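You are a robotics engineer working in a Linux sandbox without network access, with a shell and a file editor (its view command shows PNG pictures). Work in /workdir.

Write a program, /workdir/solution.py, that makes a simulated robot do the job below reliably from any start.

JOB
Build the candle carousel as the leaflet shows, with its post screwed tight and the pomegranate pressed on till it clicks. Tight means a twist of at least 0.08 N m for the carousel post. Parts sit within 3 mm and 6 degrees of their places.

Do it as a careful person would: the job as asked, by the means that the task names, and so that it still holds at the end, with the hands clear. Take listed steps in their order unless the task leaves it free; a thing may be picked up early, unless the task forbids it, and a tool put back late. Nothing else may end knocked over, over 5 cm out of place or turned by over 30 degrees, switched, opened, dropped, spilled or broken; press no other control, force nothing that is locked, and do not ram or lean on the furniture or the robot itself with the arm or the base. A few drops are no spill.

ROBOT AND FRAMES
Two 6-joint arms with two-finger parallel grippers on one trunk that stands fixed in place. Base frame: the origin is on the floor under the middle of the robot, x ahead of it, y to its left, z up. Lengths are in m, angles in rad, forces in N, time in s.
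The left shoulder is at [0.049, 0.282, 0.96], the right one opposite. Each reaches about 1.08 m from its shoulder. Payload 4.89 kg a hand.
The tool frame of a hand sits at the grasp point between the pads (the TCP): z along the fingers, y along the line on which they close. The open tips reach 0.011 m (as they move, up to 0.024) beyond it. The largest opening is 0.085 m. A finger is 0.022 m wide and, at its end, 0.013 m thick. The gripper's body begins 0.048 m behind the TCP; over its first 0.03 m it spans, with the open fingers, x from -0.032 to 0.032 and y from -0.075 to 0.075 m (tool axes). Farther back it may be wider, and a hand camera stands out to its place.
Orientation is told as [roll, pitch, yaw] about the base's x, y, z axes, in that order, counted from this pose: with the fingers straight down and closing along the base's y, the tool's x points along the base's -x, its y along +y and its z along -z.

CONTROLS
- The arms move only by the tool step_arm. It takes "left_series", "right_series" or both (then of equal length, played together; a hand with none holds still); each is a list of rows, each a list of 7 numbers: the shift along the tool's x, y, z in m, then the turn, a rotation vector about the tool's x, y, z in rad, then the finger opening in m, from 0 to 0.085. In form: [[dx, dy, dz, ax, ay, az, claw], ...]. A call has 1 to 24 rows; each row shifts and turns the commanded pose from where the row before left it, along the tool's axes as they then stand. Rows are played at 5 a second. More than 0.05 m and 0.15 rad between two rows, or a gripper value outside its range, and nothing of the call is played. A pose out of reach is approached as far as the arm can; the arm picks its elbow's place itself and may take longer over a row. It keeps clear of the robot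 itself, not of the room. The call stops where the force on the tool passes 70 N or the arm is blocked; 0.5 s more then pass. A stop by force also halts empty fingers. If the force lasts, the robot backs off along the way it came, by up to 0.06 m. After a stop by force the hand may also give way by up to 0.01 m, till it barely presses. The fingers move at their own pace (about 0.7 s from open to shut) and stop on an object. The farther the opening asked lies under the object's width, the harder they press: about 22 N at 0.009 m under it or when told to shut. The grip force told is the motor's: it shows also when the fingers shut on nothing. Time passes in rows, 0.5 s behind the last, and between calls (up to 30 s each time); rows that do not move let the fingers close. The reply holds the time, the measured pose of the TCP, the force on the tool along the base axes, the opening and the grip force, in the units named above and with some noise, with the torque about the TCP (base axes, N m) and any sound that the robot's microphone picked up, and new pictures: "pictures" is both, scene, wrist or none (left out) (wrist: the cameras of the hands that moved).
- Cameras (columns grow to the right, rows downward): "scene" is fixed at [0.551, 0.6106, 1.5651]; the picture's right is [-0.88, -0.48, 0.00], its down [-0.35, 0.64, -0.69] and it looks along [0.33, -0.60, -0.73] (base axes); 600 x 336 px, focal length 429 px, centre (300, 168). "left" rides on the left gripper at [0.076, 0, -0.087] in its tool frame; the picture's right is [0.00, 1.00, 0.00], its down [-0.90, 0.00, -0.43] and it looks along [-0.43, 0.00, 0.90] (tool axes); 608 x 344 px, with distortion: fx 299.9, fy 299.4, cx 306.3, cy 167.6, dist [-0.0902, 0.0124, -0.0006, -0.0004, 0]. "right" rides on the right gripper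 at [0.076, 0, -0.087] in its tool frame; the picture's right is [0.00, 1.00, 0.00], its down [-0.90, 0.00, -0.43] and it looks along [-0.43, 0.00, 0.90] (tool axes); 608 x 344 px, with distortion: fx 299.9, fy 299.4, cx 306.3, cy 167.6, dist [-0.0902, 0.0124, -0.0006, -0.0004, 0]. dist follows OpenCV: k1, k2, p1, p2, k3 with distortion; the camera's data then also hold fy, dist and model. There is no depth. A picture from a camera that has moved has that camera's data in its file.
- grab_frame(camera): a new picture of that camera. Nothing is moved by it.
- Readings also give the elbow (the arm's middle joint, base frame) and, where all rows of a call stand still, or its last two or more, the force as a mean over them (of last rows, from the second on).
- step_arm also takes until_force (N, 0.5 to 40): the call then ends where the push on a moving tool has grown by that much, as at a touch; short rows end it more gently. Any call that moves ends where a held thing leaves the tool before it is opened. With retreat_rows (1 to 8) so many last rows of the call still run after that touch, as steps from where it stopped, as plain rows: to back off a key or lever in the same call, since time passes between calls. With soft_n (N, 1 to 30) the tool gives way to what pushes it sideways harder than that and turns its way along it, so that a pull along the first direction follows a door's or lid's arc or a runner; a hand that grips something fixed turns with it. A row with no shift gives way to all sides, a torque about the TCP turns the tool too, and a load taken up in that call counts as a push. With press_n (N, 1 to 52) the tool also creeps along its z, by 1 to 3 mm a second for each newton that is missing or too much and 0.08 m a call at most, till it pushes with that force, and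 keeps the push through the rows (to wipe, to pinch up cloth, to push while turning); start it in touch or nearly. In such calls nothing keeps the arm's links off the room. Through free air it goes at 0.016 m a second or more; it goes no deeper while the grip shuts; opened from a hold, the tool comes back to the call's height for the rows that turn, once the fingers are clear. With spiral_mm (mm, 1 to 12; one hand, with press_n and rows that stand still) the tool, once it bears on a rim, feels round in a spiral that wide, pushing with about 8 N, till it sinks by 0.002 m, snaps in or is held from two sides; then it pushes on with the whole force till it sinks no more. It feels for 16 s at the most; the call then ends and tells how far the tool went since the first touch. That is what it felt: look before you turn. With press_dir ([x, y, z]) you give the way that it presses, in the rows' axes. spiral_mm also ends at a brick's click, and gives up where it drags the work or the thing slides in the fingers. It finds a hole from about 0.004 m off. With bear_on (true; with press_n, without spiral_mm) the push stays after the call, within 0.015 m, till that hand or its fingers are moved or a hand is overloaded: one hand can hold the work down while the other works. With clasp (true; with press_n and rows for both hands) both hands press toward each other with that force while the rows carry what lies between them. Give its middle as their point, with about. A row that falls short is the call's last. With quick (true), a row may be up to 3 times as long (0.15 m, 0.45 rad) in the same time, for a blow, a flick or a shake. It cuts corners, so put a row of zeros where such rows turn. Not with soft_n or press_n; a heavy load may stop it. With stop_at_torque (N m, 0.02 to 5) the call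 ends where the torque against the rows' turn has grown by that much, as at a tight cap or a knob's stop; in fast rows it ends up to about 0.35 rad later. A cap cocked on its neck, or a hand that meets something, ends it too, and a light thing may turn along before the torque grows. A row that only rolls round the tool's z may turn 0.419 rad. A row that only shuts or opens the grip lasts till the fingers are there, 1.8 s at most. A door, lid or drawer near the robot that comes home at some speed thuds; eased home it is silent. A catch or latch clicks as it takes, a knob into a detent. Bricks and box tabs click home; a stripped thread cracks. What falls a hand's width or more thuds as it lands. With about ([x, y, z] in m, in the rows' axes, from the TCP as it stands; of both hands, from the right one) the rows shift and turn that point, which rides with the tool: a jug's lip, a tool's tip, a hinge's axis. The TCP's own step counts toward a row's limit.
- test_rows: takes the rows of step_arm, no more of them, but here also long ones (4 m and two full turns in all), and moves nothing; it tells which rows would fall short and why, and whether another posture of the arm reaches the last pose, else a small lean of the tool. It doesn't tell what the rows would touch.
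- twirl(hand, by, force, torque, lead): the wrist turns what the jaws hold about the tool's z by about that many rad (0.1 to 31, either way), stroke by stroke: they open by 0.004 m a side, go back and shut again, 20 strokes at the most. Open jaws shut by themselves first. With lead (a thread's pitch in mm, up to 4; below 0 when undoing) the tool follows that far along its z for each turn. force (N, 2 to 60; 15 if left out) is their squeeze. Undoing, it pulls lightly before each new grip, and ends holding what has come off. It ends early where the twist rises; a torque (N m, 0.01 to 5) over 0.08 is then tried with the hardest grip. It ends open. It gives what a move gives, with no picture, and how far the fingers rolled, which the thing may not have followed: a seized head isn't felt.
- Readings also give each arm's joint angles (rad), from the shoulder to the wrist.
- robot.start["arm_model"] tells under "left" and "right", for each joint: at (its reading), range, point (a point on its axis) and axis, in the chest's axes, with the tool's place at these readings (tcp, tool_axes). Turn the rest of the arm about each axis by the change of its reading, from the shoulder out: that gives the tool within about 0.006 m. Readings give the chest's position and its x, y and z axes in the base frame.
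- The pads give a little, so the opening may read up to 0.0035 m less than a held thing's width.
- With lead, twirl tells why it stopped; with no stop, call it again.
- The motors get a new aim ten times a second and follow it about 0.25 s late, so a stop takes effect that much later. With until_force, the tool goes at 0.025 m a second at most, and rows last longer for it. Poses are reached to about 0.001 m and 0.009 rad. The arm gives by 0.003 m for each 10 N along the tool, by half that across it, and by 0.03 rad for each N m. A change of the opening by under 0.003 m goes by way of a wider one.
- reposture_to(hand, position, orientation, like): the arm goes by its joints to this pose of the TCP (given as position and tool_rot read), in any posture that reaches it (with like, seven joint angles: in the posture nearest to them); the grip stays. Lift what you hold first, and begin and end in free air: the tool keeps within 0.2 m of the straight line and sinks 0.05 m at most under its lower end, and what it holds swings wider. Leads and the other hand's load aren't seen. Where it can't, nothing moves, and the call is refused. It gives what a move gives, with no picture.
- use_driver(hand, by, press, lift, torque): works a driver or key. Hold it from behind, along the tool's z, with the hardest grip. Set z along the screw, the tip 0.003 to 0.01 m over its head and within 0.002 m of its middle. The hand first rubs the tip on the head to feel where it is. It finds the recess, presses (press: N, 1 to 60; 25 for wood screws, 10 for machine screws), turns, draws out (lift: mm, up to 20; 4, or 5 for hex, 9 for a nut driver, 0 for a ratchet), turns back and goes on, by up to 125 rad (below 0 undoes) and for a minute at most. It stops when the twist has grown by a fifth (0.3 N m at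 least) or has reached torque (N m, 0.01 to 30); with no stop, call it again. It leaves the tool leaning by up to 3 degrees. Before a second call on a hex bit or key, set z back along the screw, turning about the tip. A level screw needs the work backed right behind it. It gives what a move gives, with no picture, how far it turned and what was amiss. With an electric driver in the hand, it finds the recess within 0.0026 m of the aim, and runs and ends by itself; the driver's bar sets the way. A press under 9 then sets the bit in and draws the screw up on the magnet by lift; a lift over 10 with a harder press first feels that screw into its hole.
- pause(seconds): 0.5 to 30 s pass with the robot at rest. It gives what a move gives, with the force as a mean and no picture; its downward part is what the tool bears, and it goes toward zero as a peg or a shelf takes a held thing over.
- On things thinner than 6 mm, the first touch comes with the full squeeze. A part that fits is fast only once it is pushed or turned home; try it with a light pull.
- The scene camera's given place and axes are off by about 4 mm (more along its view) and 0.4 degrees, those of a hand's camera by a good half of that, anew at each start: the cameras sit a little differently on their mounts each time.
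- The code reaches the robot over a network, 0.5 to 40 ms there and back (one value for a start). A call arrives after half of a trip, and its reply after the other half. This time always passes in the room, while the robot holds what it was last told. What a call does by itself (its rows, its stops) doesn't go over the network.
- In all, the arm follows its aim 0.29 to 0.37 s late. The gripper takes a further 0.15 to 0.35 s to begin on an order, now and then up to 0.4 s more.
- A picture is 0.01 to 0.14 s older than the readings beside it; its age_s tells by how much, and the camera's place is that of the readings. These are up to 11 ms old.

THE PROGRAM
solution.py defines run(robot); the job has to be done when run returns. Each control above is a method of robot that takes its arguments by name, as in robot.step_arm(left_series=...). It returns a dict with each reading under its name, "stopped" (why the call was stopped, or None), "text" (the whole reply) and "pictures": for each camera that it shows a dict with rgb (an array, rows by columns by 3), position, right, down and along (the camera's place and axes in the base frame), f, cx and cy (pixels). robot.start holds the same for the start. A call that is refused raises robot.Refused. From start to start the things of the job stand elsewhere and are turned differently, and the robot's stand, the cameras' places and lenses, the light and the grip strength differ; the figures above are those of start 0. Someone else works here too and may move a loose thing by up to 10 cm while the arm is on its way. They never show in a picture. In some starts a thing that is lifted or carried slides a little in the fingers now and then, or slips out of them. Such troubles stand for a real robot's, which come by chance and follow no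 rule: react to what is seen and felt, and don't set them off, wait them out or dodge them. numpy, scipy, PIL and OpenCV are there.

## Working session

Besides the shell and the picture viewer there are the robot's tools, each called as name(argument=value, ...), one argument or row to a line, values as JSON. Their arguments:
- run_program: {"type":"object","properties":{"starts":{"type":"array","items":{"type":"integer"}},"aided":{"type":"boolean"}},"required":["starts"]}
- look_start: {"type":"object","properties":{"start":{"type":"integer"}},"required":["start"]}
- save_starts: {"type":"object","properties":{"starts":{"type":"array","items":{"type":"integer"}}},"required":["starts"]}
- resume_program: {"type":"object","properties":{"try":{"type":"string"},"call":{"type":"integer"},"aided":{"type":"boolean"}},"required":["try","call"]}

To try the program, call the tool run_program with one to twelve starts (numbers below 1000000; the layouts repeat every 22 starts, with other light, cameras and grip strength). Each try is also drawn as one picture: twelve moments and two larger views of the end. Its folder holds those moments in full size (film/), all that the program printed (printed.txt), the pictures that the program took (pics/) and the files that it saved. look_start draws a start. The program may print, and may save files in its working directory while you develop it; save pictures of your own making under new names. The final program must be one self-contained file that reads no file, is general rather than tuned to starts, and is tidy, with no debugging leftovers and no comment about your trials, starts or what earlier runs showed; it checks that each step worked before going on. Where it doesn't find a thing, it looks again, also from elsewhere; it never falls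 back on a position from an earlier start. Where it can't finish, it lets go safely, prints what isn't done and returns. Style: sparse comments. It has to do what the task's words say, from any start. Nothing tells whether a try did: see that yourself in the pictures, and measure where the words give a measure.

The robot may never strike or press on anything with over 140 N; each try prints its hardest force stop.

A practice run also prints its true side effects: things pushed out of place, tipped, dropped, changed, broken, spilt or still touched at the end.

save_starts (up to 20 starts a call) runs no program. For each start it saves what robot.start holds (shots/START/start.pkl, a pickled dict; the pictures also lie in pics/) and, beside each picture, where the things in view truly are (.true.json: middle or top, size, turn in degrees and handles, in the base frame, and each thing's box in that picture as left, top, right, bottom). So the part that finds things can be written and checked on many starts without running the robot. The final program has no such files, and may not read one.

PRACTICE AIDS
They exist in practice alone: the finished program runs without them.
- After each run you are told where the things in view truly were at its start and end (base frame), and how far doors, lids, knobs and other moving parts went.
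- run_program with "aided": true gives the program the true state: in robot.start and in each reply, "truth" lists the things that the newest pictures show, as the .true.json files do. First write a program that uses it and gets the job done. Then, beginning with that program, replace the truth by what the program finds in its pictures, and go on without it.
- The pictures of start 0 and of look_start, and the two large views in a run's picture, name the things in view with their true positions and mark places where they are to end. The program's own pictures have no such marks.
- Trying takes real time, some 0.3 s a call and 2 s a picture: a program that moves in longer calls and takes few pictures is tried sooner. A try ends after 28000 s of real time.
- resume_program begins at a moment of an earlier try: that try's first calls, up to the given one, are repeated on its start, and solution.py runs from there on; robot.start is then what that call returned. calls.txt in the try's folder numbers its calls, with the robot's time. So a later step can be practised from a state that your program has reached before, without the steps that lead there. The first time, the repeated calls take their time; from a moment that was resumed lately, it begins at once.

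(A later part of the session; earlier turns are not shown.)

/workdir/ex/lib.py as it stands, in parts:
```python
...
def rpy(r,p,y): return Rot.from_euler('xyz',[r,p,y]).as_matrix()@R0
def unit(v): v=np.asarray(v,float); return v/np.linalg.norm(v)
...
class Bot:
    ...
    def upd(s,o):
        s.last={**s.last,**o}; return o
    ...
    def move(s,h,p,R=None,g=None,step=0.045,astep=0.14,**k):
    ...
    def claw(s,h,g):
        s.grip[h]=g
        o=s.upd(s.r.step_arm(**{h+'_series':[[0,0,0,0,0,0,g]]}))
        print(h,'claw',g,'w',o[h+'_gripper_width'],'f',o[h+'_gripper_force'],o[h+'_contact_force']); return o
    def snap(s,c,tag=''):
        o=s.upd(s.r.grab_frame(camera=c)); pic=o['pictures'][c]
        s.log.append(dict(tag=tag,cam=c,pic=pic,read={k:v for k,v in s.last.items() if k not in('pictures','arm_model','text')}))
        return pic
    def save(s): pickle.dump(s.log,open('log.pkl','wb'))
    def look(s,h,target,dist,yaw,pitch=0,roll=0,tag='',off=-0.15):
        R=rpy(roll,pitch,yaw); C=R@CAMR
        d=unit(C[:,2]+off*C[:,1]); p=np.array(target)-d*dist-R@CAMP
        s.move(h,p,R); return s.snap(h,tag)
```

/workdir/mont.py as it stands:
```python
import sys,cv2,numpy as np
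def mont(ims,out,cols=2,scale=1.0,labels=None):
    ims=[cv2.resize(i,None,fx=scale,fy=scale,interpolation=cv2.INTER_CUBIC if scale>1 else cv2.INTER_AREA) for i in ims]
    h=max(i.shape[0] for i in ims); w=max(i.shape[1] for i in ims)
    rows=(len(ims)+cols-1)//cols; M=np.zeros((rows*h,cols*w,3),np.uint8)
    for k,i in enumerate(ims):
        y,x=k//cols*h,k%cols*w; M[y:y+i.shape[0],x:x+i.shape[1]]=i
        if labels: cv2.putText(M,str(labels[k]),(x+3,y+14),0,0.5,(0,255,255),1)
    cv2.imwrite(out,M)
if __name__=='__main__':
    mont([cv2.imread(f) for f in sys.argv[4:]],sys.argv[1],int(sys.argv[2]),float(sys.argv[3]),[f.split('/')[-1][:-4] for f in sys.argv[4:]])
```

View /workdir/v.png

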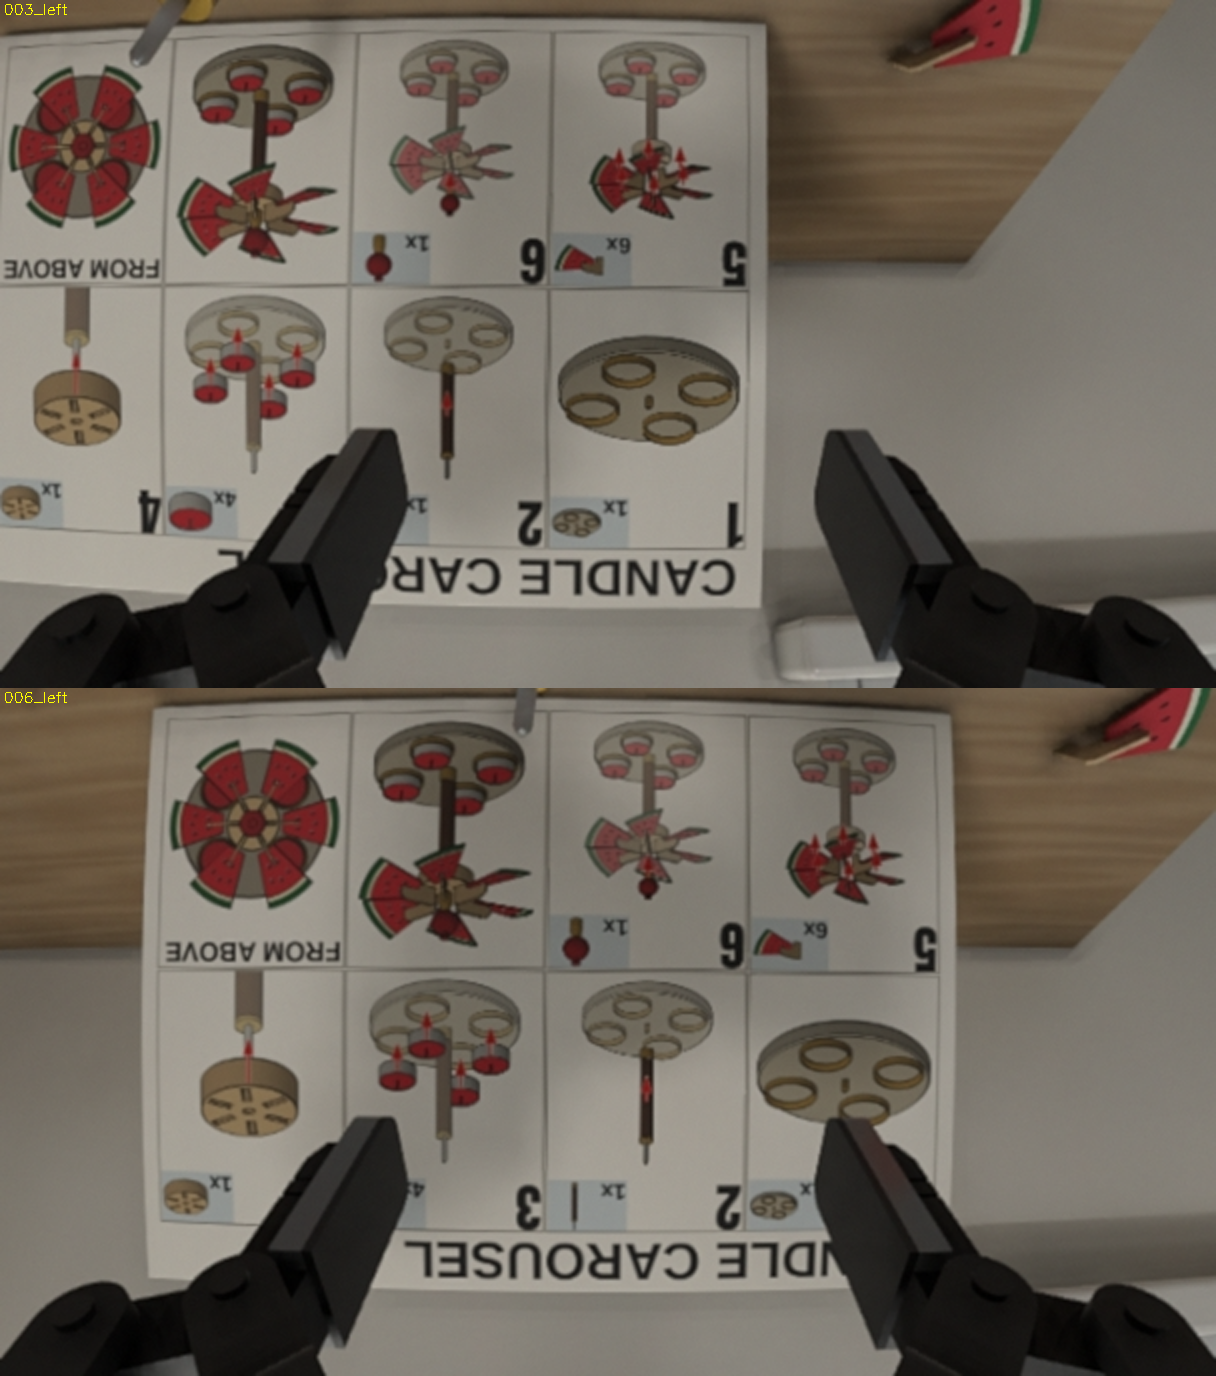

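View /workdir/v2.png

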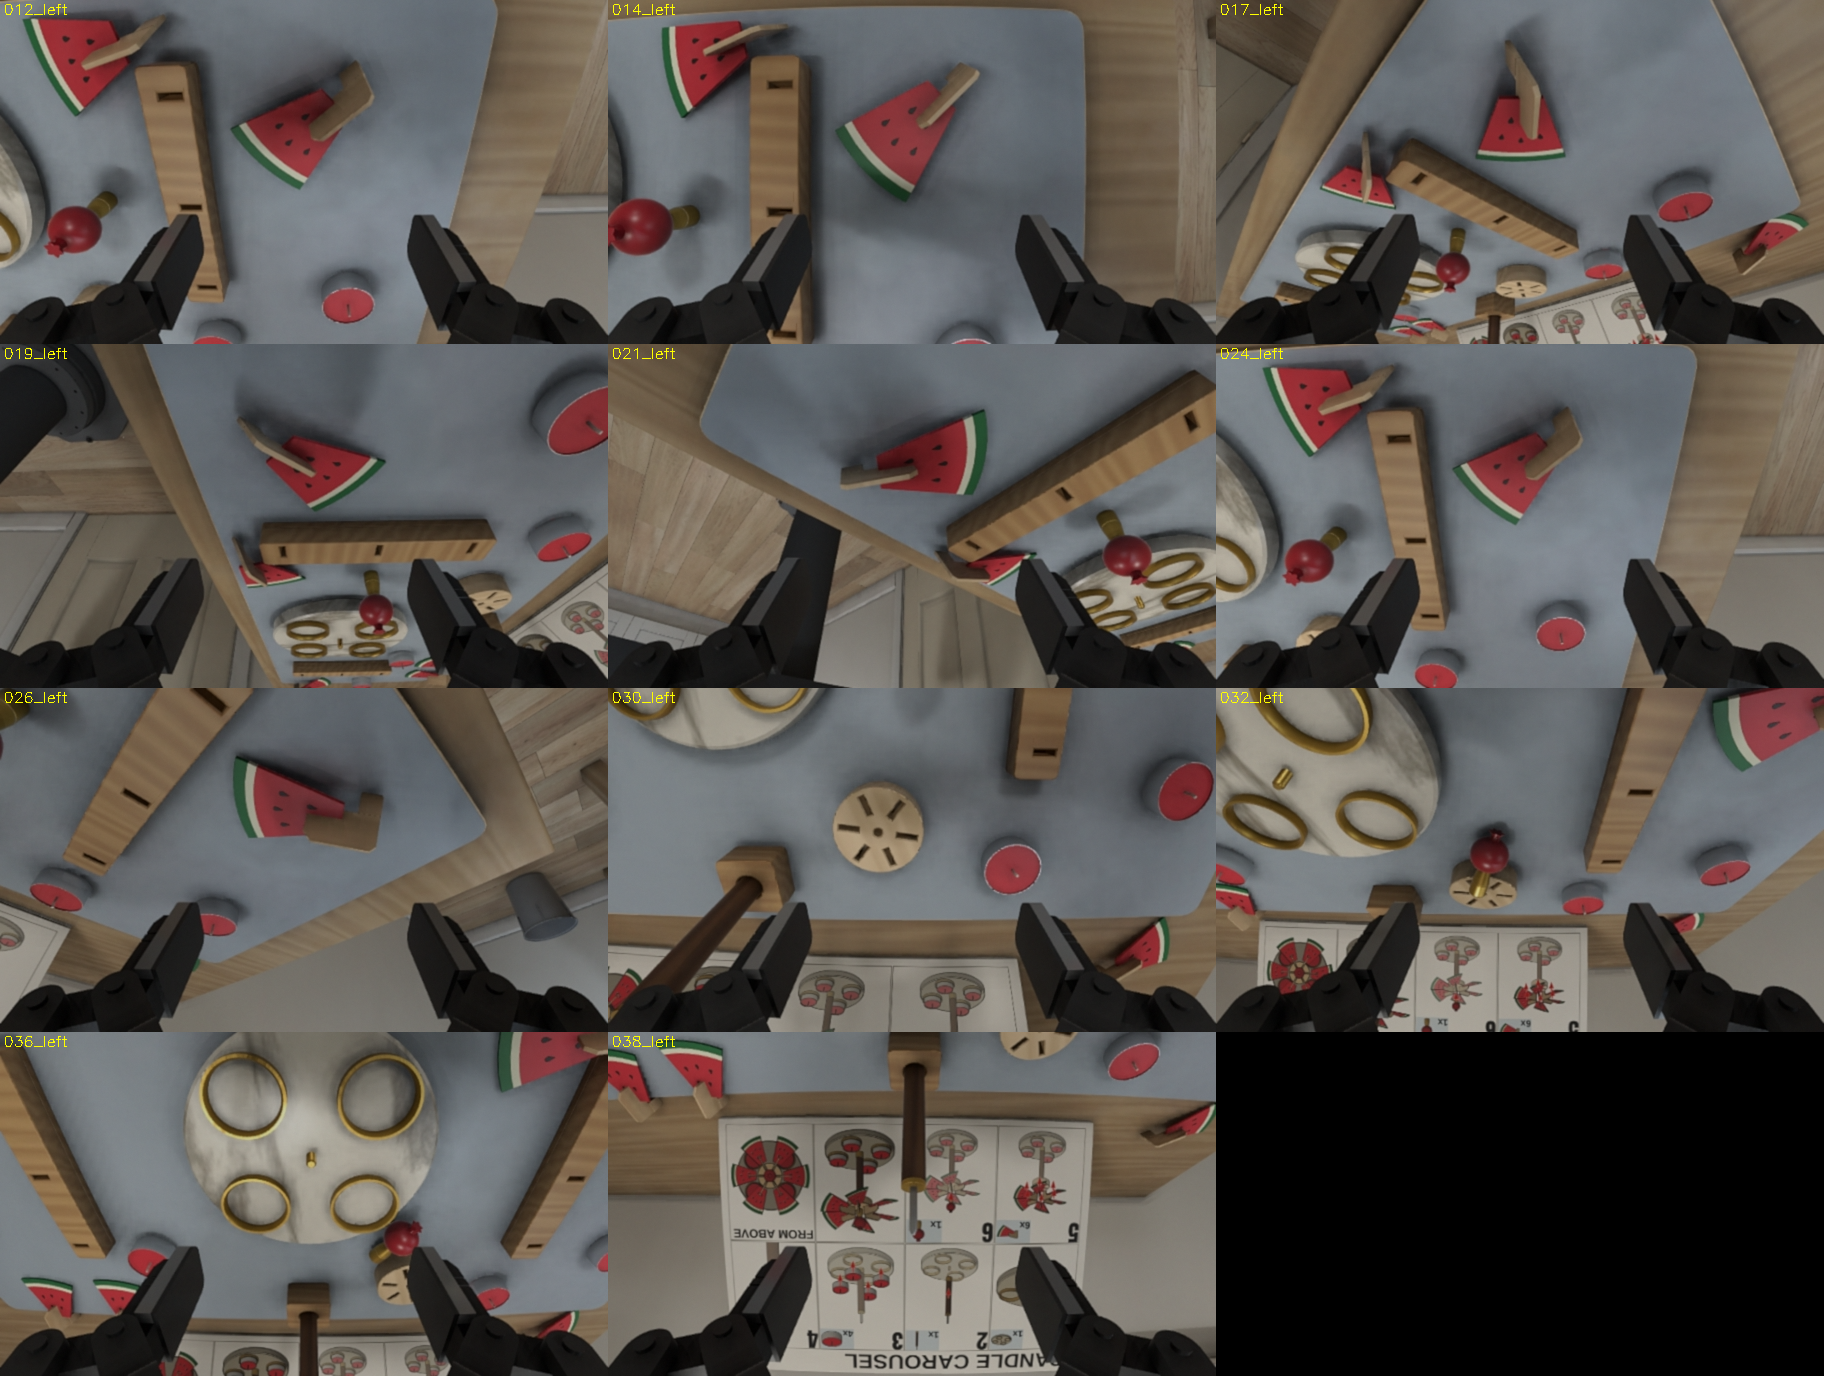

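```bash
cd /workdir; python3 -c "
import cv2,numpy as np
from mont import mont
P='runs/004_start0/pics/'
def c(n,x,y,w=180,h=150): return cv2.convertScaleAbs(cv2.imread(P+n+'_left.png')[max(0,y):y+h,x:x+w],alpha=1.4)
mont([c('012',215,50),c('014',215,55),c('017',215,25),c('019',220,45),c('021',215,30),c('026',215,40),c('012',10,0),c('014',30,0),c('030',190,70)],'v.png',3,3.4)
im=cv2.imread(P+'003_left.png')[::-1,::-1]
cv2.imwrite('v2.png',cv2.convertScaleAbs(cv2.resize(im[40:340,215:608],None,fx=4,fy=4,interpolation=cv2.INTER_CUBIC),alpha=1.5))
"
```

```text
(no output)
```

View /workdir/v.png

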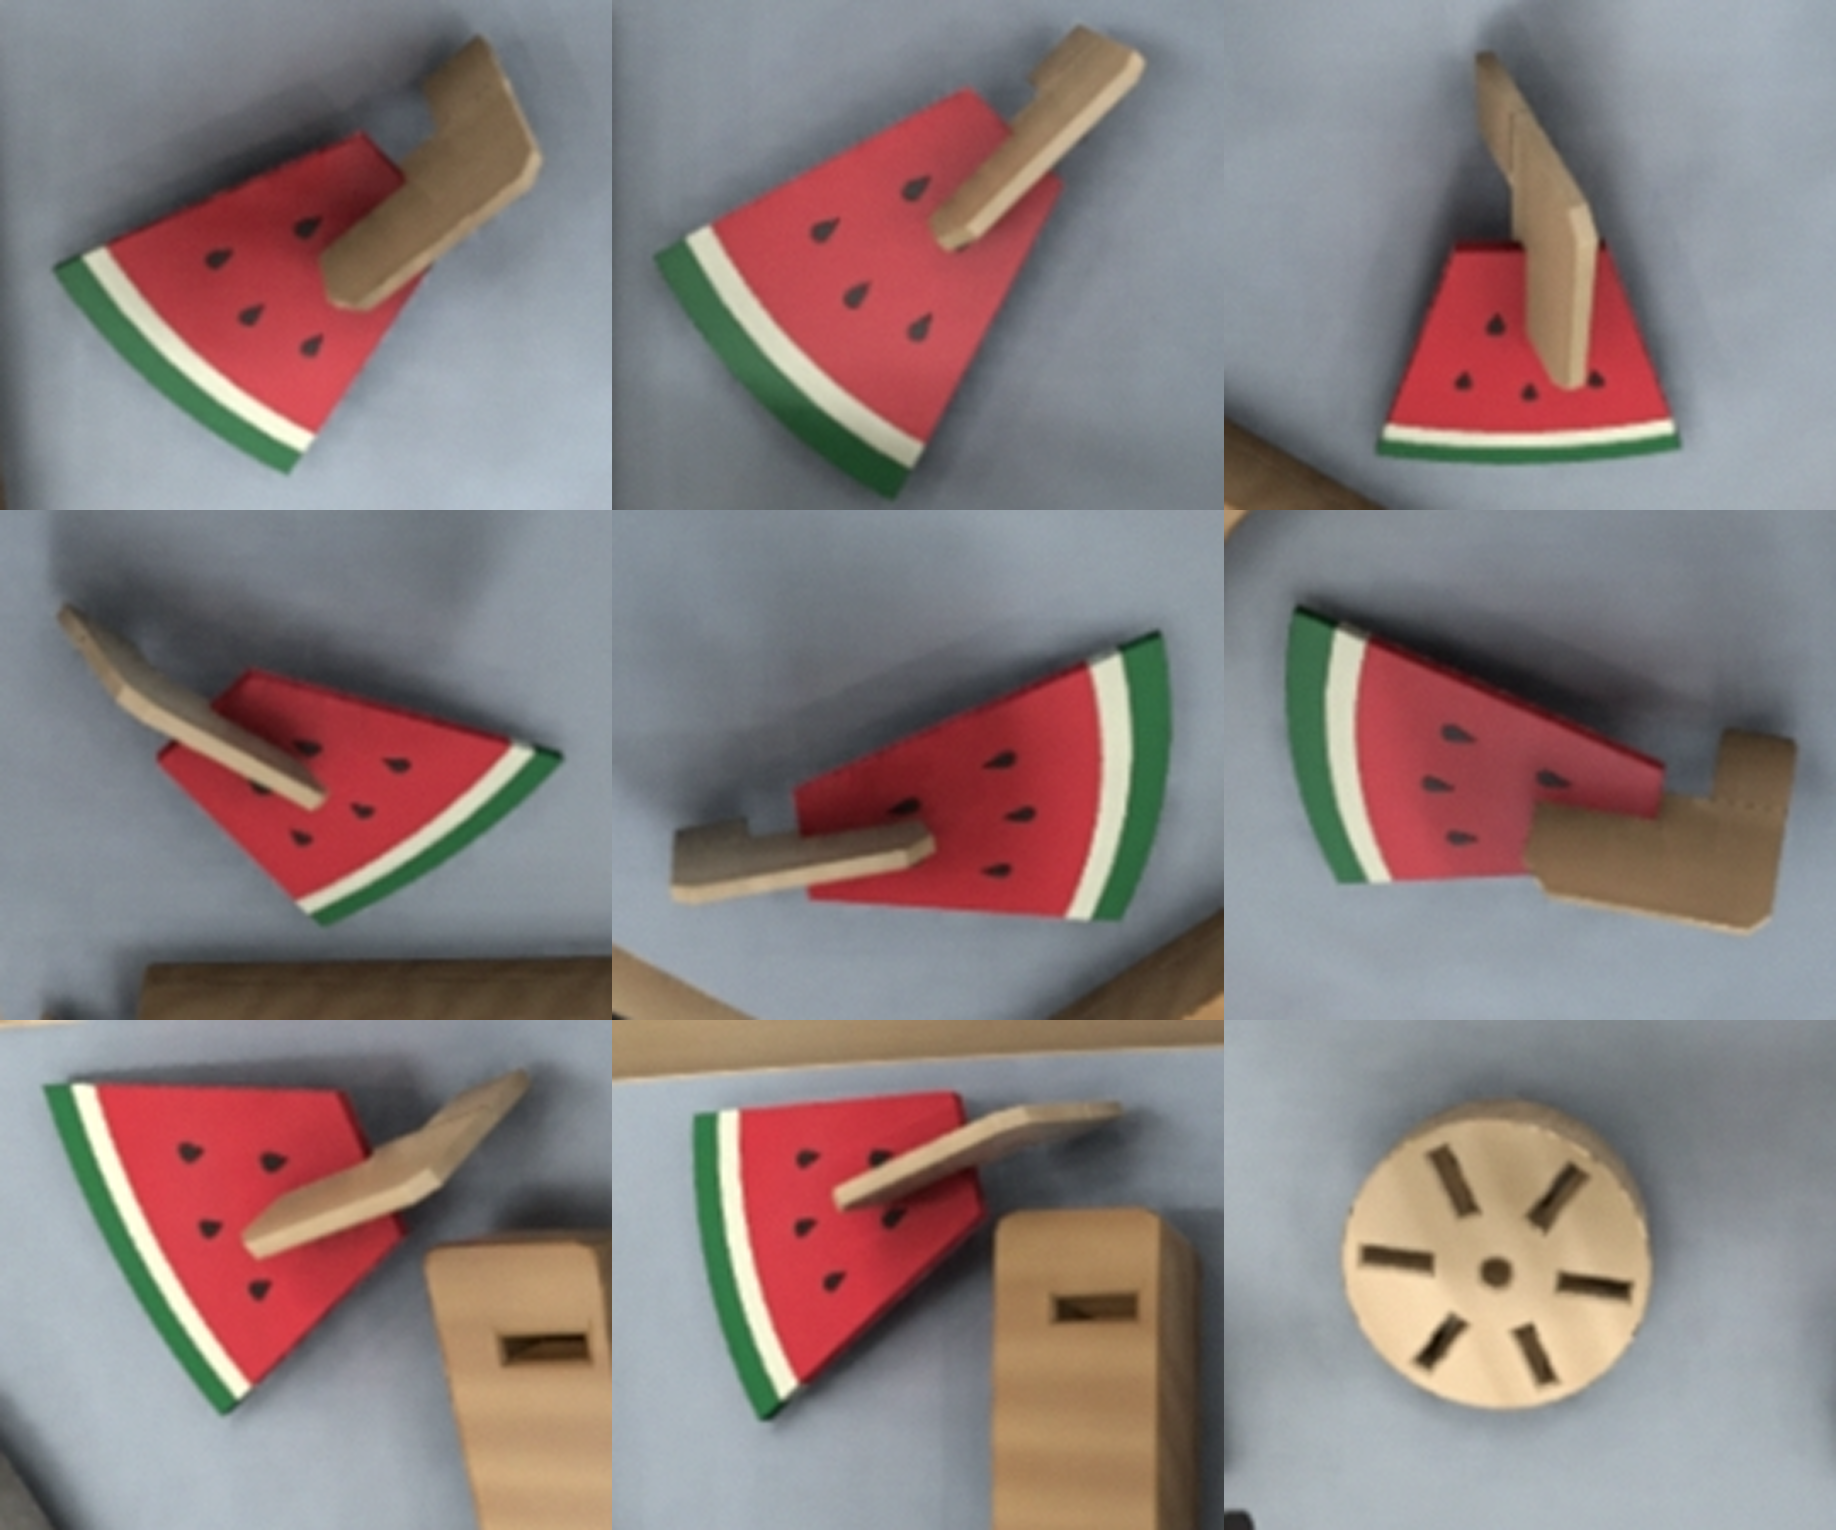

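View /workdir/v2.png

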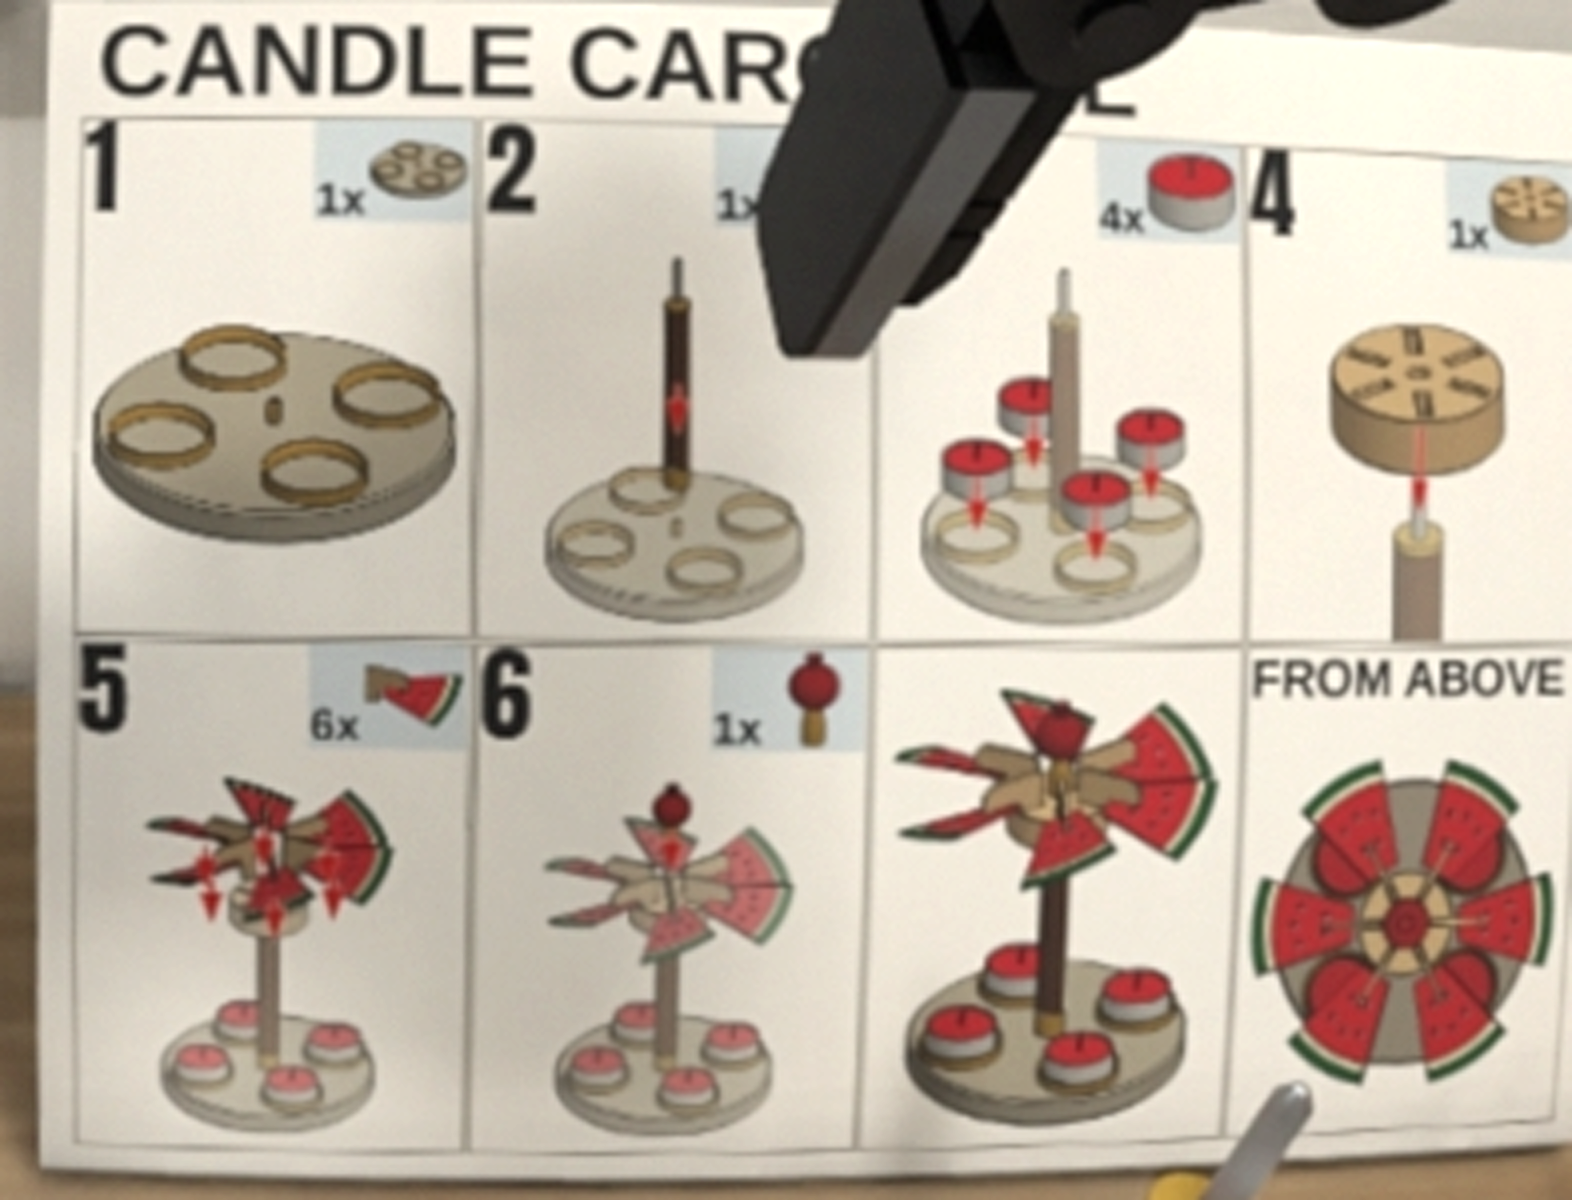

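```bash
cd /workdir; cat >> ex/lib.py <<'E'
def ik(h,p,R):
    sg=1 if h=='left' else -1
    W=np.array(p)-0.242*R[:,2]-np.array([0.06,0.42*sg,0.96])
    r=np.hypot(W[0],W[1]); psi=np.arctan2(W[1],W[0])+sg*np.arcsin(0.134/r)
    u=np.array([np.cos(psi),np.sin(psi),0]); v=np.array([-u[1],u[0],0])
    a=unit(np.cross(R[:,2],v)); P=W-0.1*a
    d=np.hypot(P@u,P[2])
    b=np.cross(a,R[:,2])
    return d, np.arctan2(R[:,1]@(-a),R[:,1]@(-b)*-1)
E
cat > ex/e2.py <<'E'
def run(robot):
    b=Bot(robot); t0=time.time()
    def show(tag,h='left'):
        o=b.last; print(tag,o['time'],o[h+'_position'],o[h+'_tool_rot'],np.round(time.time()-t0,1))
    P=np.array([0.72,0.1,0.95])
    b.move('left',P,rpy(0,0,0)); show('moved')
    for i in range(2): b.upd(robot.pause(seconds=0.5)); show('pause')
    for i in range(2): b.upd(robot.step_arm(left_series=[[0,0,0,0,0,0,0.085]])); show('zero')
    for i in range(4): b.move('left',P,rpy(0,0,0)); show('fix')
    for d in (0.0002,0.0002,0.0002,0.0005,0.0005,0.001,-0.0002,-0.0002,-0.0005,-0.0005,-0.001,-0.001):
        b.upd(robot.step_arm(left_series=[[0,d,0,0,0,0,0.085]])); show('y %g'%d)
    for d in (0.0005,0.0005,0.001,-0.0005,-0.0005,-0.001):
        b.upd(robot.step_arm(left_series=[[d,0,0,0,0,0,0.085]])); show('x %g'%d)
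    for d in (0.01,0.01,-0.01,-0.01):
        b.upd(robot.step_arm(left_series=[[0,0,d,0,0,0,0.085]])); show('z %g'%d)
    for d in (0.01,-0.01):
        b.upd(robot.step_arm(left_series=[[0,0,d/5,0,0,0,0.085]]*5)); show('z slow %g'%d)
    F=[0.73,0.03,0.76]
    for h,sg in(('left',1),('right',-1)):
        for yaw,pitch,d in((0,0.2,0.2),(-1.2,0.1,0.2),(-2.2,0.3,0.2),(-1.5,-0.3,0.2),(0,-0.3,0.2),(1.2,0.3,0.22),(0.3,0.4,0.16)):
            b.look(h,F,d,yaw*sg,pitch,tag='foot'); show('foot',h)
        b.move(h,[0.65,0.1*sg,0.95],rpy(0,0,0))
        if h=='left':
            for yaw,pitch in((0,0),(-0.8,-0.3),(-1.5,-0.3)):
                b.look(h,[0.916,0.156,0.757],0.15,yaw,pitch,tag='hub',off=-0.1)
            b.move(h,[0.8,0.2,0.95],rpy(0,0,0))
            b.look(h,[0.895,0.03,0.86],0.17,-0.8,-0.7,tag='post',off=0)
            b.move(h,[0.8,0.2,0.95],rpy(0,0,0))
            for yaw,pitch in((0,0),(-0.8,-0.3),(0.8,-0.3)):
                b.look(h,[0.702,0.34,0.757],0.14,yaw,pitch,tag='tea',off=-0.1)
            b.move(h,[0.6,0.35,1.0],rpy(0,0,0))
    for yaw,pitch in((0,0.2),(0,-0.5),(0.8,-0.3),(1.57,0.2),(1.57,-0.5),(2.6,0),(1,0),(-0.8,-0.3),(-1.57,-0.3),(-1.57,0.3),(0,0)):
        b.look(h,[0.68,-0.186,0.76],0.15,yaw,pitch,tag='vane',off=-0.15)
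    b.move(h,[0.7,-0.2,0.95],rpy(0,0,0))
    for yaw,pitch in((0,-0.6),(1.2,-0.5)):
        b.look(h,[0.818,-0.094,0.765],0.15,yaw,pitch,tag='fin',off=-0.1)
    b.move(h,[0.7,-0.2,0.95],rpy(0,0,0))
    b.look(h,[0.895,0.03,0.86],0.17,0.8,-0.7,tag='post',off=0)
    b.move(h,[0.7,-0.2,0.95],rpy(0,0,0))
    for g in (0.06,0.04,0.02,0.01,0.0):
        b.claw(h,g); b.snap(h,'claw')
    b.snap('scene'); show('end')
    b.save()
E
cat ex/lib.py ex/e2.py > solution.py
```

```text
(no output)
```

run_program(
  starts=[5],
)

```text
start 5: the program ran to its end; ended at 138 s after 122 calls; force stops 0; side effects: none; picture: runs/005_start5/film.png
truly, at the start (base frame, m): red tealight middle [0.702, 0.34, 0.751], turned 91.0 degrees; red tealight middle [0.946, 0.378, 0.749], turned 58.0 degrees; red tealight middle [0.838, 0.015, 0.751], turned 180.0 degrees; red tealight middle [0.884, -0.27, 0.751], turned 45.0 degrees; slotted wooden hub middle [0.916, 0.156, 0.748], turned 145.0 degrees; melon vane middle [0.657, 0.172, 0.748], turned -150.0 degrees; melon vane middle [0.824, 0.373, 0.743], turned -66.0 degrees; melon vane middle [0.868, 0.247, 0.748], turned 176.0 degrees; melon vane middle [0.68, -0.186, 0.759], turned -90.0 degrees; melon vane middle [0.729, -0.285, 0.748], turned -105.0 degrees; melon vane middle [0.738, -0.095, 0.748], turned 173.0 degrees; carousel post middle [0.895, 0.03, 0.817], turned 0.0 degrees; pomegranate finial middle [0.818, -0.094, 0.765], turned 165.0 degrees; marble carousel foot middle [0.73, 0.03, 0.753], turned -90.0 degrees; carousel board middle [0.785, 0.03, 0.746], turned -90.0 degrees
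truly, at the end (base frame, m): red tealight middle [0.702, 0.34, 0.751], turned 91.0 degrees; red tealight middle [0.946, 0.378, 0.749], turned 58.0 degrees; red tealight middle [0.838, 0.015, 0.751], turned 180.0 degrees; red tealight middle [0.884, -0.27, 0.751], turned 45.0 degrees; slotted wooden hub middle [0.916, 0.156, 0.748], turned 145.0 degrees; melon vane middle [0.657, 0.172, 0.748], turned -150.0 degrees; melon vane middle [0.824, 0.373, 0.743], turned -66.0 degrees; melon vane middle [0.868, 0.247, 0.748], turned 176.0 degrees; melon vane middle [0.68, -0.186, 0.759], turned -90.0 degrees; melon vane middle [0.729, -0.285, 0.748], turned -105.0 degrees; melon vane middle [0.738, -0.095, 0.748], turned 173.0 degrees; carousel post middle [0.895, 0.03, 0.817], turned 0.0 degrees; pomegranate finial middle [0.818, -0.094, 0.765], turned 165.0 degrees; marble carousel foot middle [0.73, 0.03, 0.753], turned -90.0 degrees; carousel board middle [0.785, 0.03, 0.746], turned -90.0 degrees; carousel leaflet middle [1.076, -0.07, 0.863], turned -90.0 degrees
 0.0144 0.8094] err [ 0.2  0.5 -0.8] [-0.003 -0.003 -0.   ] F [-0.1, 0.4, -0.2] w 0.0853 t 90.3
foot 90.3 [0.7806, 0.0149, 0.8086] [-0.002, 0.396, -0.301] 148.5
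right -> [ 0.65 -0.1   0.95] err [-0.2 -1.   0.9] [0.007 0.002 0.002] F [-0.2, -1.1, 0.6] w 0.0853 t 92.0
right -> [ 0.7228 -0.186   0.8089] err [-0.4 -0.2  0.4] [-0.003 -0.     0.001] F [-0.1, 0.0, -0.4] w 0.0853 t 93.7
right -> [ 0.6812 -0.186   0.825 ] err [ 0.2 -0.7 -0.4] [0.    0.003 0.   ] F [0.0, -0.3, 0.1] w 0.0853 t 95.6
right -> [ 0.6898 -0.1759  0.8235] err [0.9 1.2 0.7] [ 0.001 -0.005 -0.002] F [0.1, 0.0, -0.2] w 0.0853 t 97.5
right -> [ 0.68   -0.1432  0.8089] err [-0.6 -0.4 -0.2] [-0.004  0.002  0.001] F [0.1, -0.2, 0.2] w 0.0853 t 99.7
right -> [ 0.68   -0.1848  0.825 ] err [ 0.4 -0.4 -0.2] [-0.003  0.003 -0.005] F [0.3, -0.4, -0.5] w 0.0853 t 101.6
right -> [ 0.6524 -0.1694  0.8165] err [ 0.3  1.  -0.6] [0.009 0.001 0.001] F [-0.5, -1.3, -0.3] w 0.0853 t 104.1
right -> [ 0.6974 -0.1589  0.8165] err [-0.2 -1.1 -0.3] [-0.005  0.004  0.003] F [0.4, 0.3, 0.5] w 0.0853 t 107.3
right -> [ 0.6898 -0.1961  0.8235] err [ 0.2 -0.7 -0.2] [ 0.001 -0.006  0.   ] F [-0.1, -0.7, -0.4] w 0.0853 t 110.8
right -> [ 0.68   -0.2001  0.8235] err [0.3 0.7 0.7] [ 0.    -0.005  0.   ] F [-0.9, -0.5, 0.1] w 0.0853 t 112.8
right -> [ 0.68   -0.2335  0.8044] err [-1.3 -0.9 -0.7] [-0.001  0.007 -0.001] F [0.2, -0.5, 0.1] w 0.0853 t 114.5
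right -> [ 0.7122 -0.186   0.8165] err [ 1.2  2.  -0.3] [-0.003 -0.002 -0.002] F [0.0, 0.1, -0.5] w 0.0853 t 117.6
right -> [ 0.7  -0.2   0.95] err [-0.8 -0.9  0. ] [-0.002 -0.002 -0.003] F [-0.3, 0.4, 0.6] w 0.0853 t 119.1
right -> [ 0.8082 -0.094   0.8239] err [-1.6  0.4  0.3] [0.002 0.005 0.004] F [0.1, 0.7, -0.3] w 0.0853 t 120.9
right -> [ 0.8166 -0.0976  0.8246] err [1.  0.5 0.4] [ 0.005 -0.004 -0.002] F [-0.1, -0.2, 0.5] w 0.0853 t 123.4
right -> [ 0.7  -0.2   0.95] err [ 1.  -0.3  0.1] [-0.007  0.002  0.002] F [0.0, 0.5, 0.3] w 0.0853 t 126.2
right -> [8.667e-01 8.000e-04 9.126e-01] err [-0.3  1.8 -0.1] [-0.003  0.     0.004] F [0.7, -0.6, -1.0] w 0.0853 t 128.4
right -> [ 0.7  -0.2   0.95] err [ 1.  -1.3 -0.4] [ 0.009 -0.007 -0.002] F [0.2, -0.3, 0.4] w 0.0853 t 130.8
right claw 0.06 w 0.0604 f 0.0 [-0.1, -0.3, -0.2]
right claw 0.04 w 0.0404 f 0.1 [-0.5, -0.5, -0.7]
right claw 0.02 w 0.0203 f 0.1 [-0.2, 0.4, 0.7]
right claw 0.01 w 0.0101 f 0.1 [0.2, -0.4, 0.4]
right claw 0.0 w 0.0 f 21.8 [-0.6, -1.2, -0.1]
end 137.7 [0.5989, 0.3526, 0.9982] [0.0, 0.002, -0.003] 246.5
```

```bash
cd /workdir; cat $(ls -d runs/* | tail -1)/printed.txt | cut -c1-150
```

```text
left -> [0.72 0.1  0.95] err [-1.2  2.   1.3] [ 0.001  0.002 -0.   ] F [-0.2, -0.1, 1.1] w 0.0852 t 1.7
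moved 1.7 [0.7188, 0.102, 0.9513] [0.001, 0.002, 0.0] 2.1
pause 2.7 [0.7189, 0.1023, 0.9514] [0.0, 0.0, 0.0] 3.3
pause 3.8 [0.7189, 0.1023, 0.9514] [0.0, 0.0, 0.0] 4.5
zero 4.6 [0.7189, 0.1023, 0.9514] [0.0, 0.0, 0.0] 5.7
zero 5.5 [0.7189, 0.1023, 0.9514] [0.0, 0.0, 0.0] 6.7
left -> [0.72 0.1  0.95] err [ 0.6 -0.1 -0.3] [0. 0. 0.] F [-1.2, 0.6, 0.4] w 0.0852 t 6.4
fix 6.4 [0.7206, 0.0999, 0.9497] [0.0, 0.0, 0.0] 8.4
left -> [0.72 0.1  0.95] err [-0.4 -1.2 -0.4] [0. 0. 0.] F [0.1, 0.2, -0.3] w 0.0852 t 7.3
fix 7.3 [0.7196, 0.0988, 0.9496] [0.0, 0.0, 0.0] 9.7
left -> [0.72 0.1  0.95] err [-0.5  0.  -0.3] [0. 0. 0.] F [0.1, 0.0, -0.2] w 0.0852 t 8.2
fix 8.2 [0.7195, 0.1, 0.9497] [0.0, 0.0, 0.0] 10.8
left -> [0.72 0.1  0.95] err [ 0.6  0.1 -0.1] [0. 0. 0.] F [0.2, -0.4, 0.8] w 0.0852 t 9.1
fix 9.1 [0.7206, 0.1001, 0.9499] [0.0, 0.0, 0.0] 11.8
y 0.0002 10.0 [0.7216, 0.0999, 0.9495] [0.0, 0.0, 0.0] 13.0
y 0.0002 10.9 [0.7216, 0.0999, 0.9495] [0.0, 0.0, 0.0] 14.1
y 0.0002 11.8 [0.7216, 0.0999, 0.9487] [0.0, 0.0, 0.0] 15.8
y 0.0005 12.6 [0.7216, 0.0999, 0.9487] [0.0, 0.0, 0.0] 16.9
y 0.0005 13.5 [0.7215, 0.1008, 0.9497] [0.0, 0.0, 0.0] 17.8
y 0.001 14.4 [0.7207, 0.1019, 0.95] [0.0, 0.0, 0.0] 18.8
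y -0.0002 15.3 [0.7207, 0.1019, 0.9499] [0.0, 0.0, 0.0] 19.9
y -0.0002 16.2 [0.7206, 0.1018, 0.949] [0.0, 0.0, 0.0] 21.0
y -0.0005 17.1 [0.7206, 0.1009, 0.9489] [0.0, 0.0, 0.0] 22.7
y -0.0005 18.0 [0.7214, 0.1009, 0.9491] [0.0, 0.0, 0.0] 23.6
y -0.001 18.9 [0.7212, 0.0992, 0.9492] [0.0, 0.0, 0.0] 24.8
y -0.001 19.7 [0.7214, 0.0982, 0.9493] [0.0, 0.0, 0.0] 25.9
x 0.0005 20.6 [0.7214, 0.0982, 0.9493] [0.0, 0.0, 0.0] 27.0
x 0.0005 21.5 [0.7202, 0.098, 0.9494] [0.0, 0.0, 0.0] 28.2
x 0.001 22.4 [0.7202, 0.0981, 0.9494] [0.0, 0.0, 0.0] 29.9
x -0.0005 23.3 [0.7202, 0.0981, 0.9494] [0.0, 0.0, 0.0] 30.9
x -0.0005 24.2 [0.7203, 0.0991, 0.9492] [0.0, 0.0, 0.0] 31.9
x -0.001 25.1 [0.7214, 0.0992, 0.9494] [0.0, 0.0, 0.0] 33.0
z 0.01 26.0 [0.7213, 0.0992, 0.9388] [0.0, 0.0, 0.0] 34.2
z 0.01 26.9 [0.7213, 0.0989, 0.9286] [0.0, 0.0, 0.0] 35.2
z -0.01 27.7 [0.7214, 0.0993, 0.9396] [0.0, 0.0, 0.0] 36.9
z -0.01 28.6 [0.7222, 0.099, 0.9498] [0.0, 0.0, 0.0] 38.1
z slow 0.01 30.3 [0.7215, 0.0987, 0.9398] [0.0, 0.0, 0.0] 40.1
z slow -0.01 32.0 [0.7204, 0.0986, 0.9501] [0.0, 0.0, 0.0] 42.1
left -> [0.768  0.03   0.8587] err [ 2.2 -2.7 -0.3] [ 0.003  0.002 -0.001] F [0.0, -0.7, -0.2] w 0.0852 t 33.3
foot 33.3 [0.7702, 0.0273, 0.8584] [0.003, 0.202, 0.0] 45.8
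left -> [0.7401 0.0039 0.862 ] err [-1.1  2.5 -0.3] [-0.004 -0.001 -0.001] F [-0.2, 0.9, -0.4] w 0.0852 t 35.8
foot 35.8 [0.739, 0.0064, 0.8617] [0.0, 0.096, -1.201] 50.2
left -> [ 0.7019 -0.0085  0.8544] err [-0.6 -0.7 -0.2] [-0.002  0.002  0.003] F [0.2, 0.4, 0.4] w 0.0852 t 38.1
foot 38.1 [0.7013, -0.0092, 0.8542] [0.0, 0.297, -2.197] 54.7
left -> [0.729  0.0439 0.8648] err [0.9 0.3 0.9] [ 0.001 -0.003 -0.002] F [-0.8, 0.0, -0.9] w 0.0852 t 40.2
foot 40.2 [0.7299, 0.0442, 0.8657] [0.003, -0.299, -1.503] 58.7
left -> [0.716  0.03   0.8648] err [-0.4 -0.1 -0.3] [-0.     0.     0.002] F [-0.4, 0.1, 0.4] w 0.0852 t 43.1
foot 43.1 [0.7156, 0.0299, 0.8645] [0.0, -0.3, 0.002] 63.4
left -> [0.7473 0.0745 0.8744] err [-0.8 -0.2 -0.3] [0.006 0.002 0.001] F [-0.5, 0.2, 0.7] w 0.0852 t 45.9
foot 45.9 [0.7465, 0.0743, 0.8741] [0.004, 0.295, 1.202] 67.1
left -> [0.7804 0.0456 0.8094] err [ 0.5  0.4 -0. ] [-0.002 -0.001 -0.002] F [0.6, 0.2, 1.1] w 0.0852 t 48.0
foot 48.0 [0.7809, 0.046, 0.8094] [-0.002, 0.4, 0.297] 70.5
left -> [0.65 0.1  0.95] err [0.  1.  0.3] [-0.005 -0.002  0.004] F [0.0, -0.8, -0.6] w 0.0852 t 49.8
left -> [0.9412 0.156  0.8111] err [ 1.5 -1.3 -0. ] [ 0.003 -0.004 -0.004] F [-1.0, 0.8, 0.3] w 0.0852 t 52.4
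left -> [0.9216 0.1502 0.8162] err [-1.6  0.1 -0.1] [ 0.001  0.001 -0.003] F [0.7, 0.2, -0.4] w 0.0852 t 54.5
left -> [0.9166 0.1479 0.8162] err [-0.2 -0.1 -0.9] [0.003 0.004 0.005] F [0.5, -0.4, -0.3] w 0.0852 t 56.2
left -> [0.8  0.2  0.95] err [0.  0.8 2. ] [-0.    -0.002 -0.002] F [0.2, 0.9, 0.1] w 0.0852 t 59.1
left -> [0.8667 0.0592 0.9126] err [-0.2  0.1 -1.3] [ 0.004 -0.001  0.005] F [-0.4, 0.2, 0.8] w 0.0852 t 61.4
left -> [0.8  0.2  0.95] err [ 1.3 -1.1 -0.2] [-0.005  0.002 -0.005] F [-0.2, 0.5, 0.0] w 0.0852 t 63.7
left -> [0.7306 0.34   0.8017] err [1.8 1.  0.3] [-0.002  0.003  0.004] F [-0.4, 0.1, -0.9] w 0.0852 t 65.4
left -> [0.7118 0.3299 0.8082] err [-1.8 -0.4 -0.9] [ 0.003 -0.006 -0.001] F [-0.9, 0.5, 1.5] w 0.0852 t 67.5
left -> [0.7118 0.3501 0.8082] err [ 0.7 -0.6  0.7] [-0.004  0.003  0.003] F [0.3, -0.6, 0.1] w 0.0852 t 70.6
left -> [0.6  0.35 1.  ] err [-1.3  2.8 -1.7] [ 0.    -0.002  0.   ] F [-0.1, 1.2, 0.7] w 0.0852 t 72.9
right -> [0.768  0.03   0.8587] err [-2.3  0.7 -0.3] [-0.002  0.001  0.002] F [-0.3, 0.1, 0.1] w 0.0853 t 75.5
foot 75.5 [0.7657, 0.0307, 0.8584] [-0.002, 0.201, 0.002] 119.7
right -> [0.7401 0.0561 0.862 ] err [ 2.5 -0.3  0.2] [ 0.002  0.002 -0.   ] F [0.7, 0.0, 0.3] w 0.0853 t 78.0
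foot 78.0 [0.7426, 0.0558, 0.8622] [0.003, 0.099, 1.2] 125.7
right -> [0.7019 0.0685 0.8544] err [ 0.1  0.2 -0.1] [-0.001  0.002 -0.004] F [0.8, 0.1, -0.2] w 0.0853 t 80.4
foot 80.4 [0.702, 0.0687, 0.8543] [0.002, 0.3, 2.197] 130.1
right -> [0.729  0.0161 0.8648] err [-1.3 -0.8  1.1] [ 0.002 -0.007 -0.003] F [-0.2, -0.6, -0.5] w 0.0853 t 82.5
foot 82.5 [0.7277, 0.0153, 0.8659] [-0.007, -0.302, 1.499] 134.5
right -> [0.716  0.03   0.8648] err [ 0.3  0.7 -1.1] [0.003 0.004 0.005] F [0.5, -0.3, 0.6] w 0.0853 t 85.4
foot 85.4 [0.7163, 0.0307, 0.8637] [0.003, -0.296, 0.004] 139.5
right -> [ 0.7473 -0.0145  0.8744] err [-0.4 -0.4  0.7] [-0.002 -0.003  0.   ] F [0.7, 0.2, 0.0] w 0.0853 t 88.2
foot 88.2 [0.7469, -0.0149, 0.8751] [0.002, 0.297, -1.199] 144.4
right -> [0.7804 0.0144 0.8094] err [ 0.2  0.5 -0.8] [-0.003 -0.003 -0.   ] F [-0.1, 0.4, -0.2] w 0.0853 t 90.3
foot 90.3 [0.7806, 0.0149, 0.8086] [-0.002, 0.396, -0.301] 148.5
right -> [ 0.65 -0.1   0.95] err [-0.2 -1.   0.9] [0.007 0.002 0.002] F [-0.2, -1.1, 0.6] w 0.0853 t 92.0
right -> [ 0.7228 -0.186   0.8089] err [-0.4 -0.2  0.4] [-0.003 -0.     0.001] F [-0.1, 0.0, -0.4] w 0.0853 t 93.7
right -> [ 0.6812 -0.186   0.825 ] err [ 0.2 -0.7 -0.4] [0.    0.003 0.   ] F [0.0, -0.3, 0.1] w 0.0853 t 95.6
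right -> [ 0.6898 -0.1759  0.8235] err [0.9 1.2 0.7] [ 0.001 -0.005 -0.002] F [0.1, 0.0, -0.2] w 0.0853 t 97.5
right -> [ 0.68   -0.1432  0.8089] err [-0.6 -0.4 -0.2] [-0.004  0.002  0.001] F [0.1, -0.2, 0.2] w 0.0853 t 99.7
right -> [ 0.68   -0.1848  0.825 ] err [ 0.4 -0.4 -0.2] [-0.003  0.003 -0.005] F [0.3, -0.4, -0.5] w 0.0853 t 101.6
right -> [ 0.6524 -0.1694  0.8165] err [ 0.3  1.  -0.6] [0.009 0.001 0.001] F [-0.5, -1.3, -0.3] w 0.0853 t 104.1
right -> [ 0.6974 -0.1589  0.8165] err [-0.2 -1.1 -0.3] [-0.005  0.004  0.003] F [0.4, 0.3, 0.5] w 0.0853 t 107.3
right -> [ 0.6898 -0.1961  0.8235] err [ 0.2 -0.7 -0.2] [ 0.001 -0.006  0.   ] F [-0.1, -0.7, -0.4] w 0.0853 t 110.8
right -> [ 0.68   -0.2001  0.8235] err [0.3 0.7 0.7] [ 0.    -0.005  0.   ] F [-0.9, -0.5, 0.1] w 0.0853 t 112.8
right -> [ 0.68   -0.2335  0.8044] err [-1.3 -0.9 -0.7] [-0.001  0.007 -0.001] F [0.2, -0.5, 0.1] w 0.0853 t 114.5
right -> [ 0.7122 -0.186   0.8165] err [ 1.2  2.  -0.3] [-0.003 -0.002 -0.002] F [0.0, 0.1, -0.5] w 0.0853 t 117.6
right -> [ 0.7  -0.2   0.95] err [-0.8 -0.9  0. ] [-0.002 -0.002 -0.003] F [-0.3, 0.4, 0.6] w 0.0853 t 119.1
right -> [ 0.8082 -0.094   0.8239] err [-1.6  0.4  0.3] [0.002 0.005 0.004] F [0.1, 0.7, -0.3] w 0.0853 t 120.9
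right -> [ 0.8166 -0.0976  0.8246] err [1.  0.5 0.4] [ 0.005 -0.004 -0.002] F [-0.1, -0.2, 0.5] w 0.0853 t 123.4
right -> [ 0.7  -0.2   0.95] err [ 1.  -0.3  0.1] [-0.007  0.002  0.002] F [0.0, 0.5, 0.3] w 0.0853 t 126.2
right -> [8.667e-01 8.000e-04 9.126e-01] err [-0.3  1.8 -0.1] [-0.003  0.     0.004] F [0.7, -0.6, -1.0] w 0.0853 t 128.4
right -> [ 0.7  -0.2   0.95] err [ 1.  -1.3 -0.4] [ 0.009 -0.007 -0.002] F [0.2, -0.3, 0.4] w 0.0853 t 130.8
right claw 0.06 w 0.0604 f 0.0 [-0.1, -0.3, -0.2]
right claw 0.04 w 0.0404 f 0.1 [-0.5, -0.5, -0.7]
right claw 0.02 w 0.0203 f 0.1 [-0.2, 0.4, 0.7]
right claw 0.01 w 0.0101 f 0.1 [0.2, -0.4, 0.4]
right claw 0.0 w 0.0 f 21.8 [-0.6, -1.2, -0.1]
end 137.7 [0.5989, 0.3526, 0.9982] [0.0, 0.002, -0.003] 246.5
```

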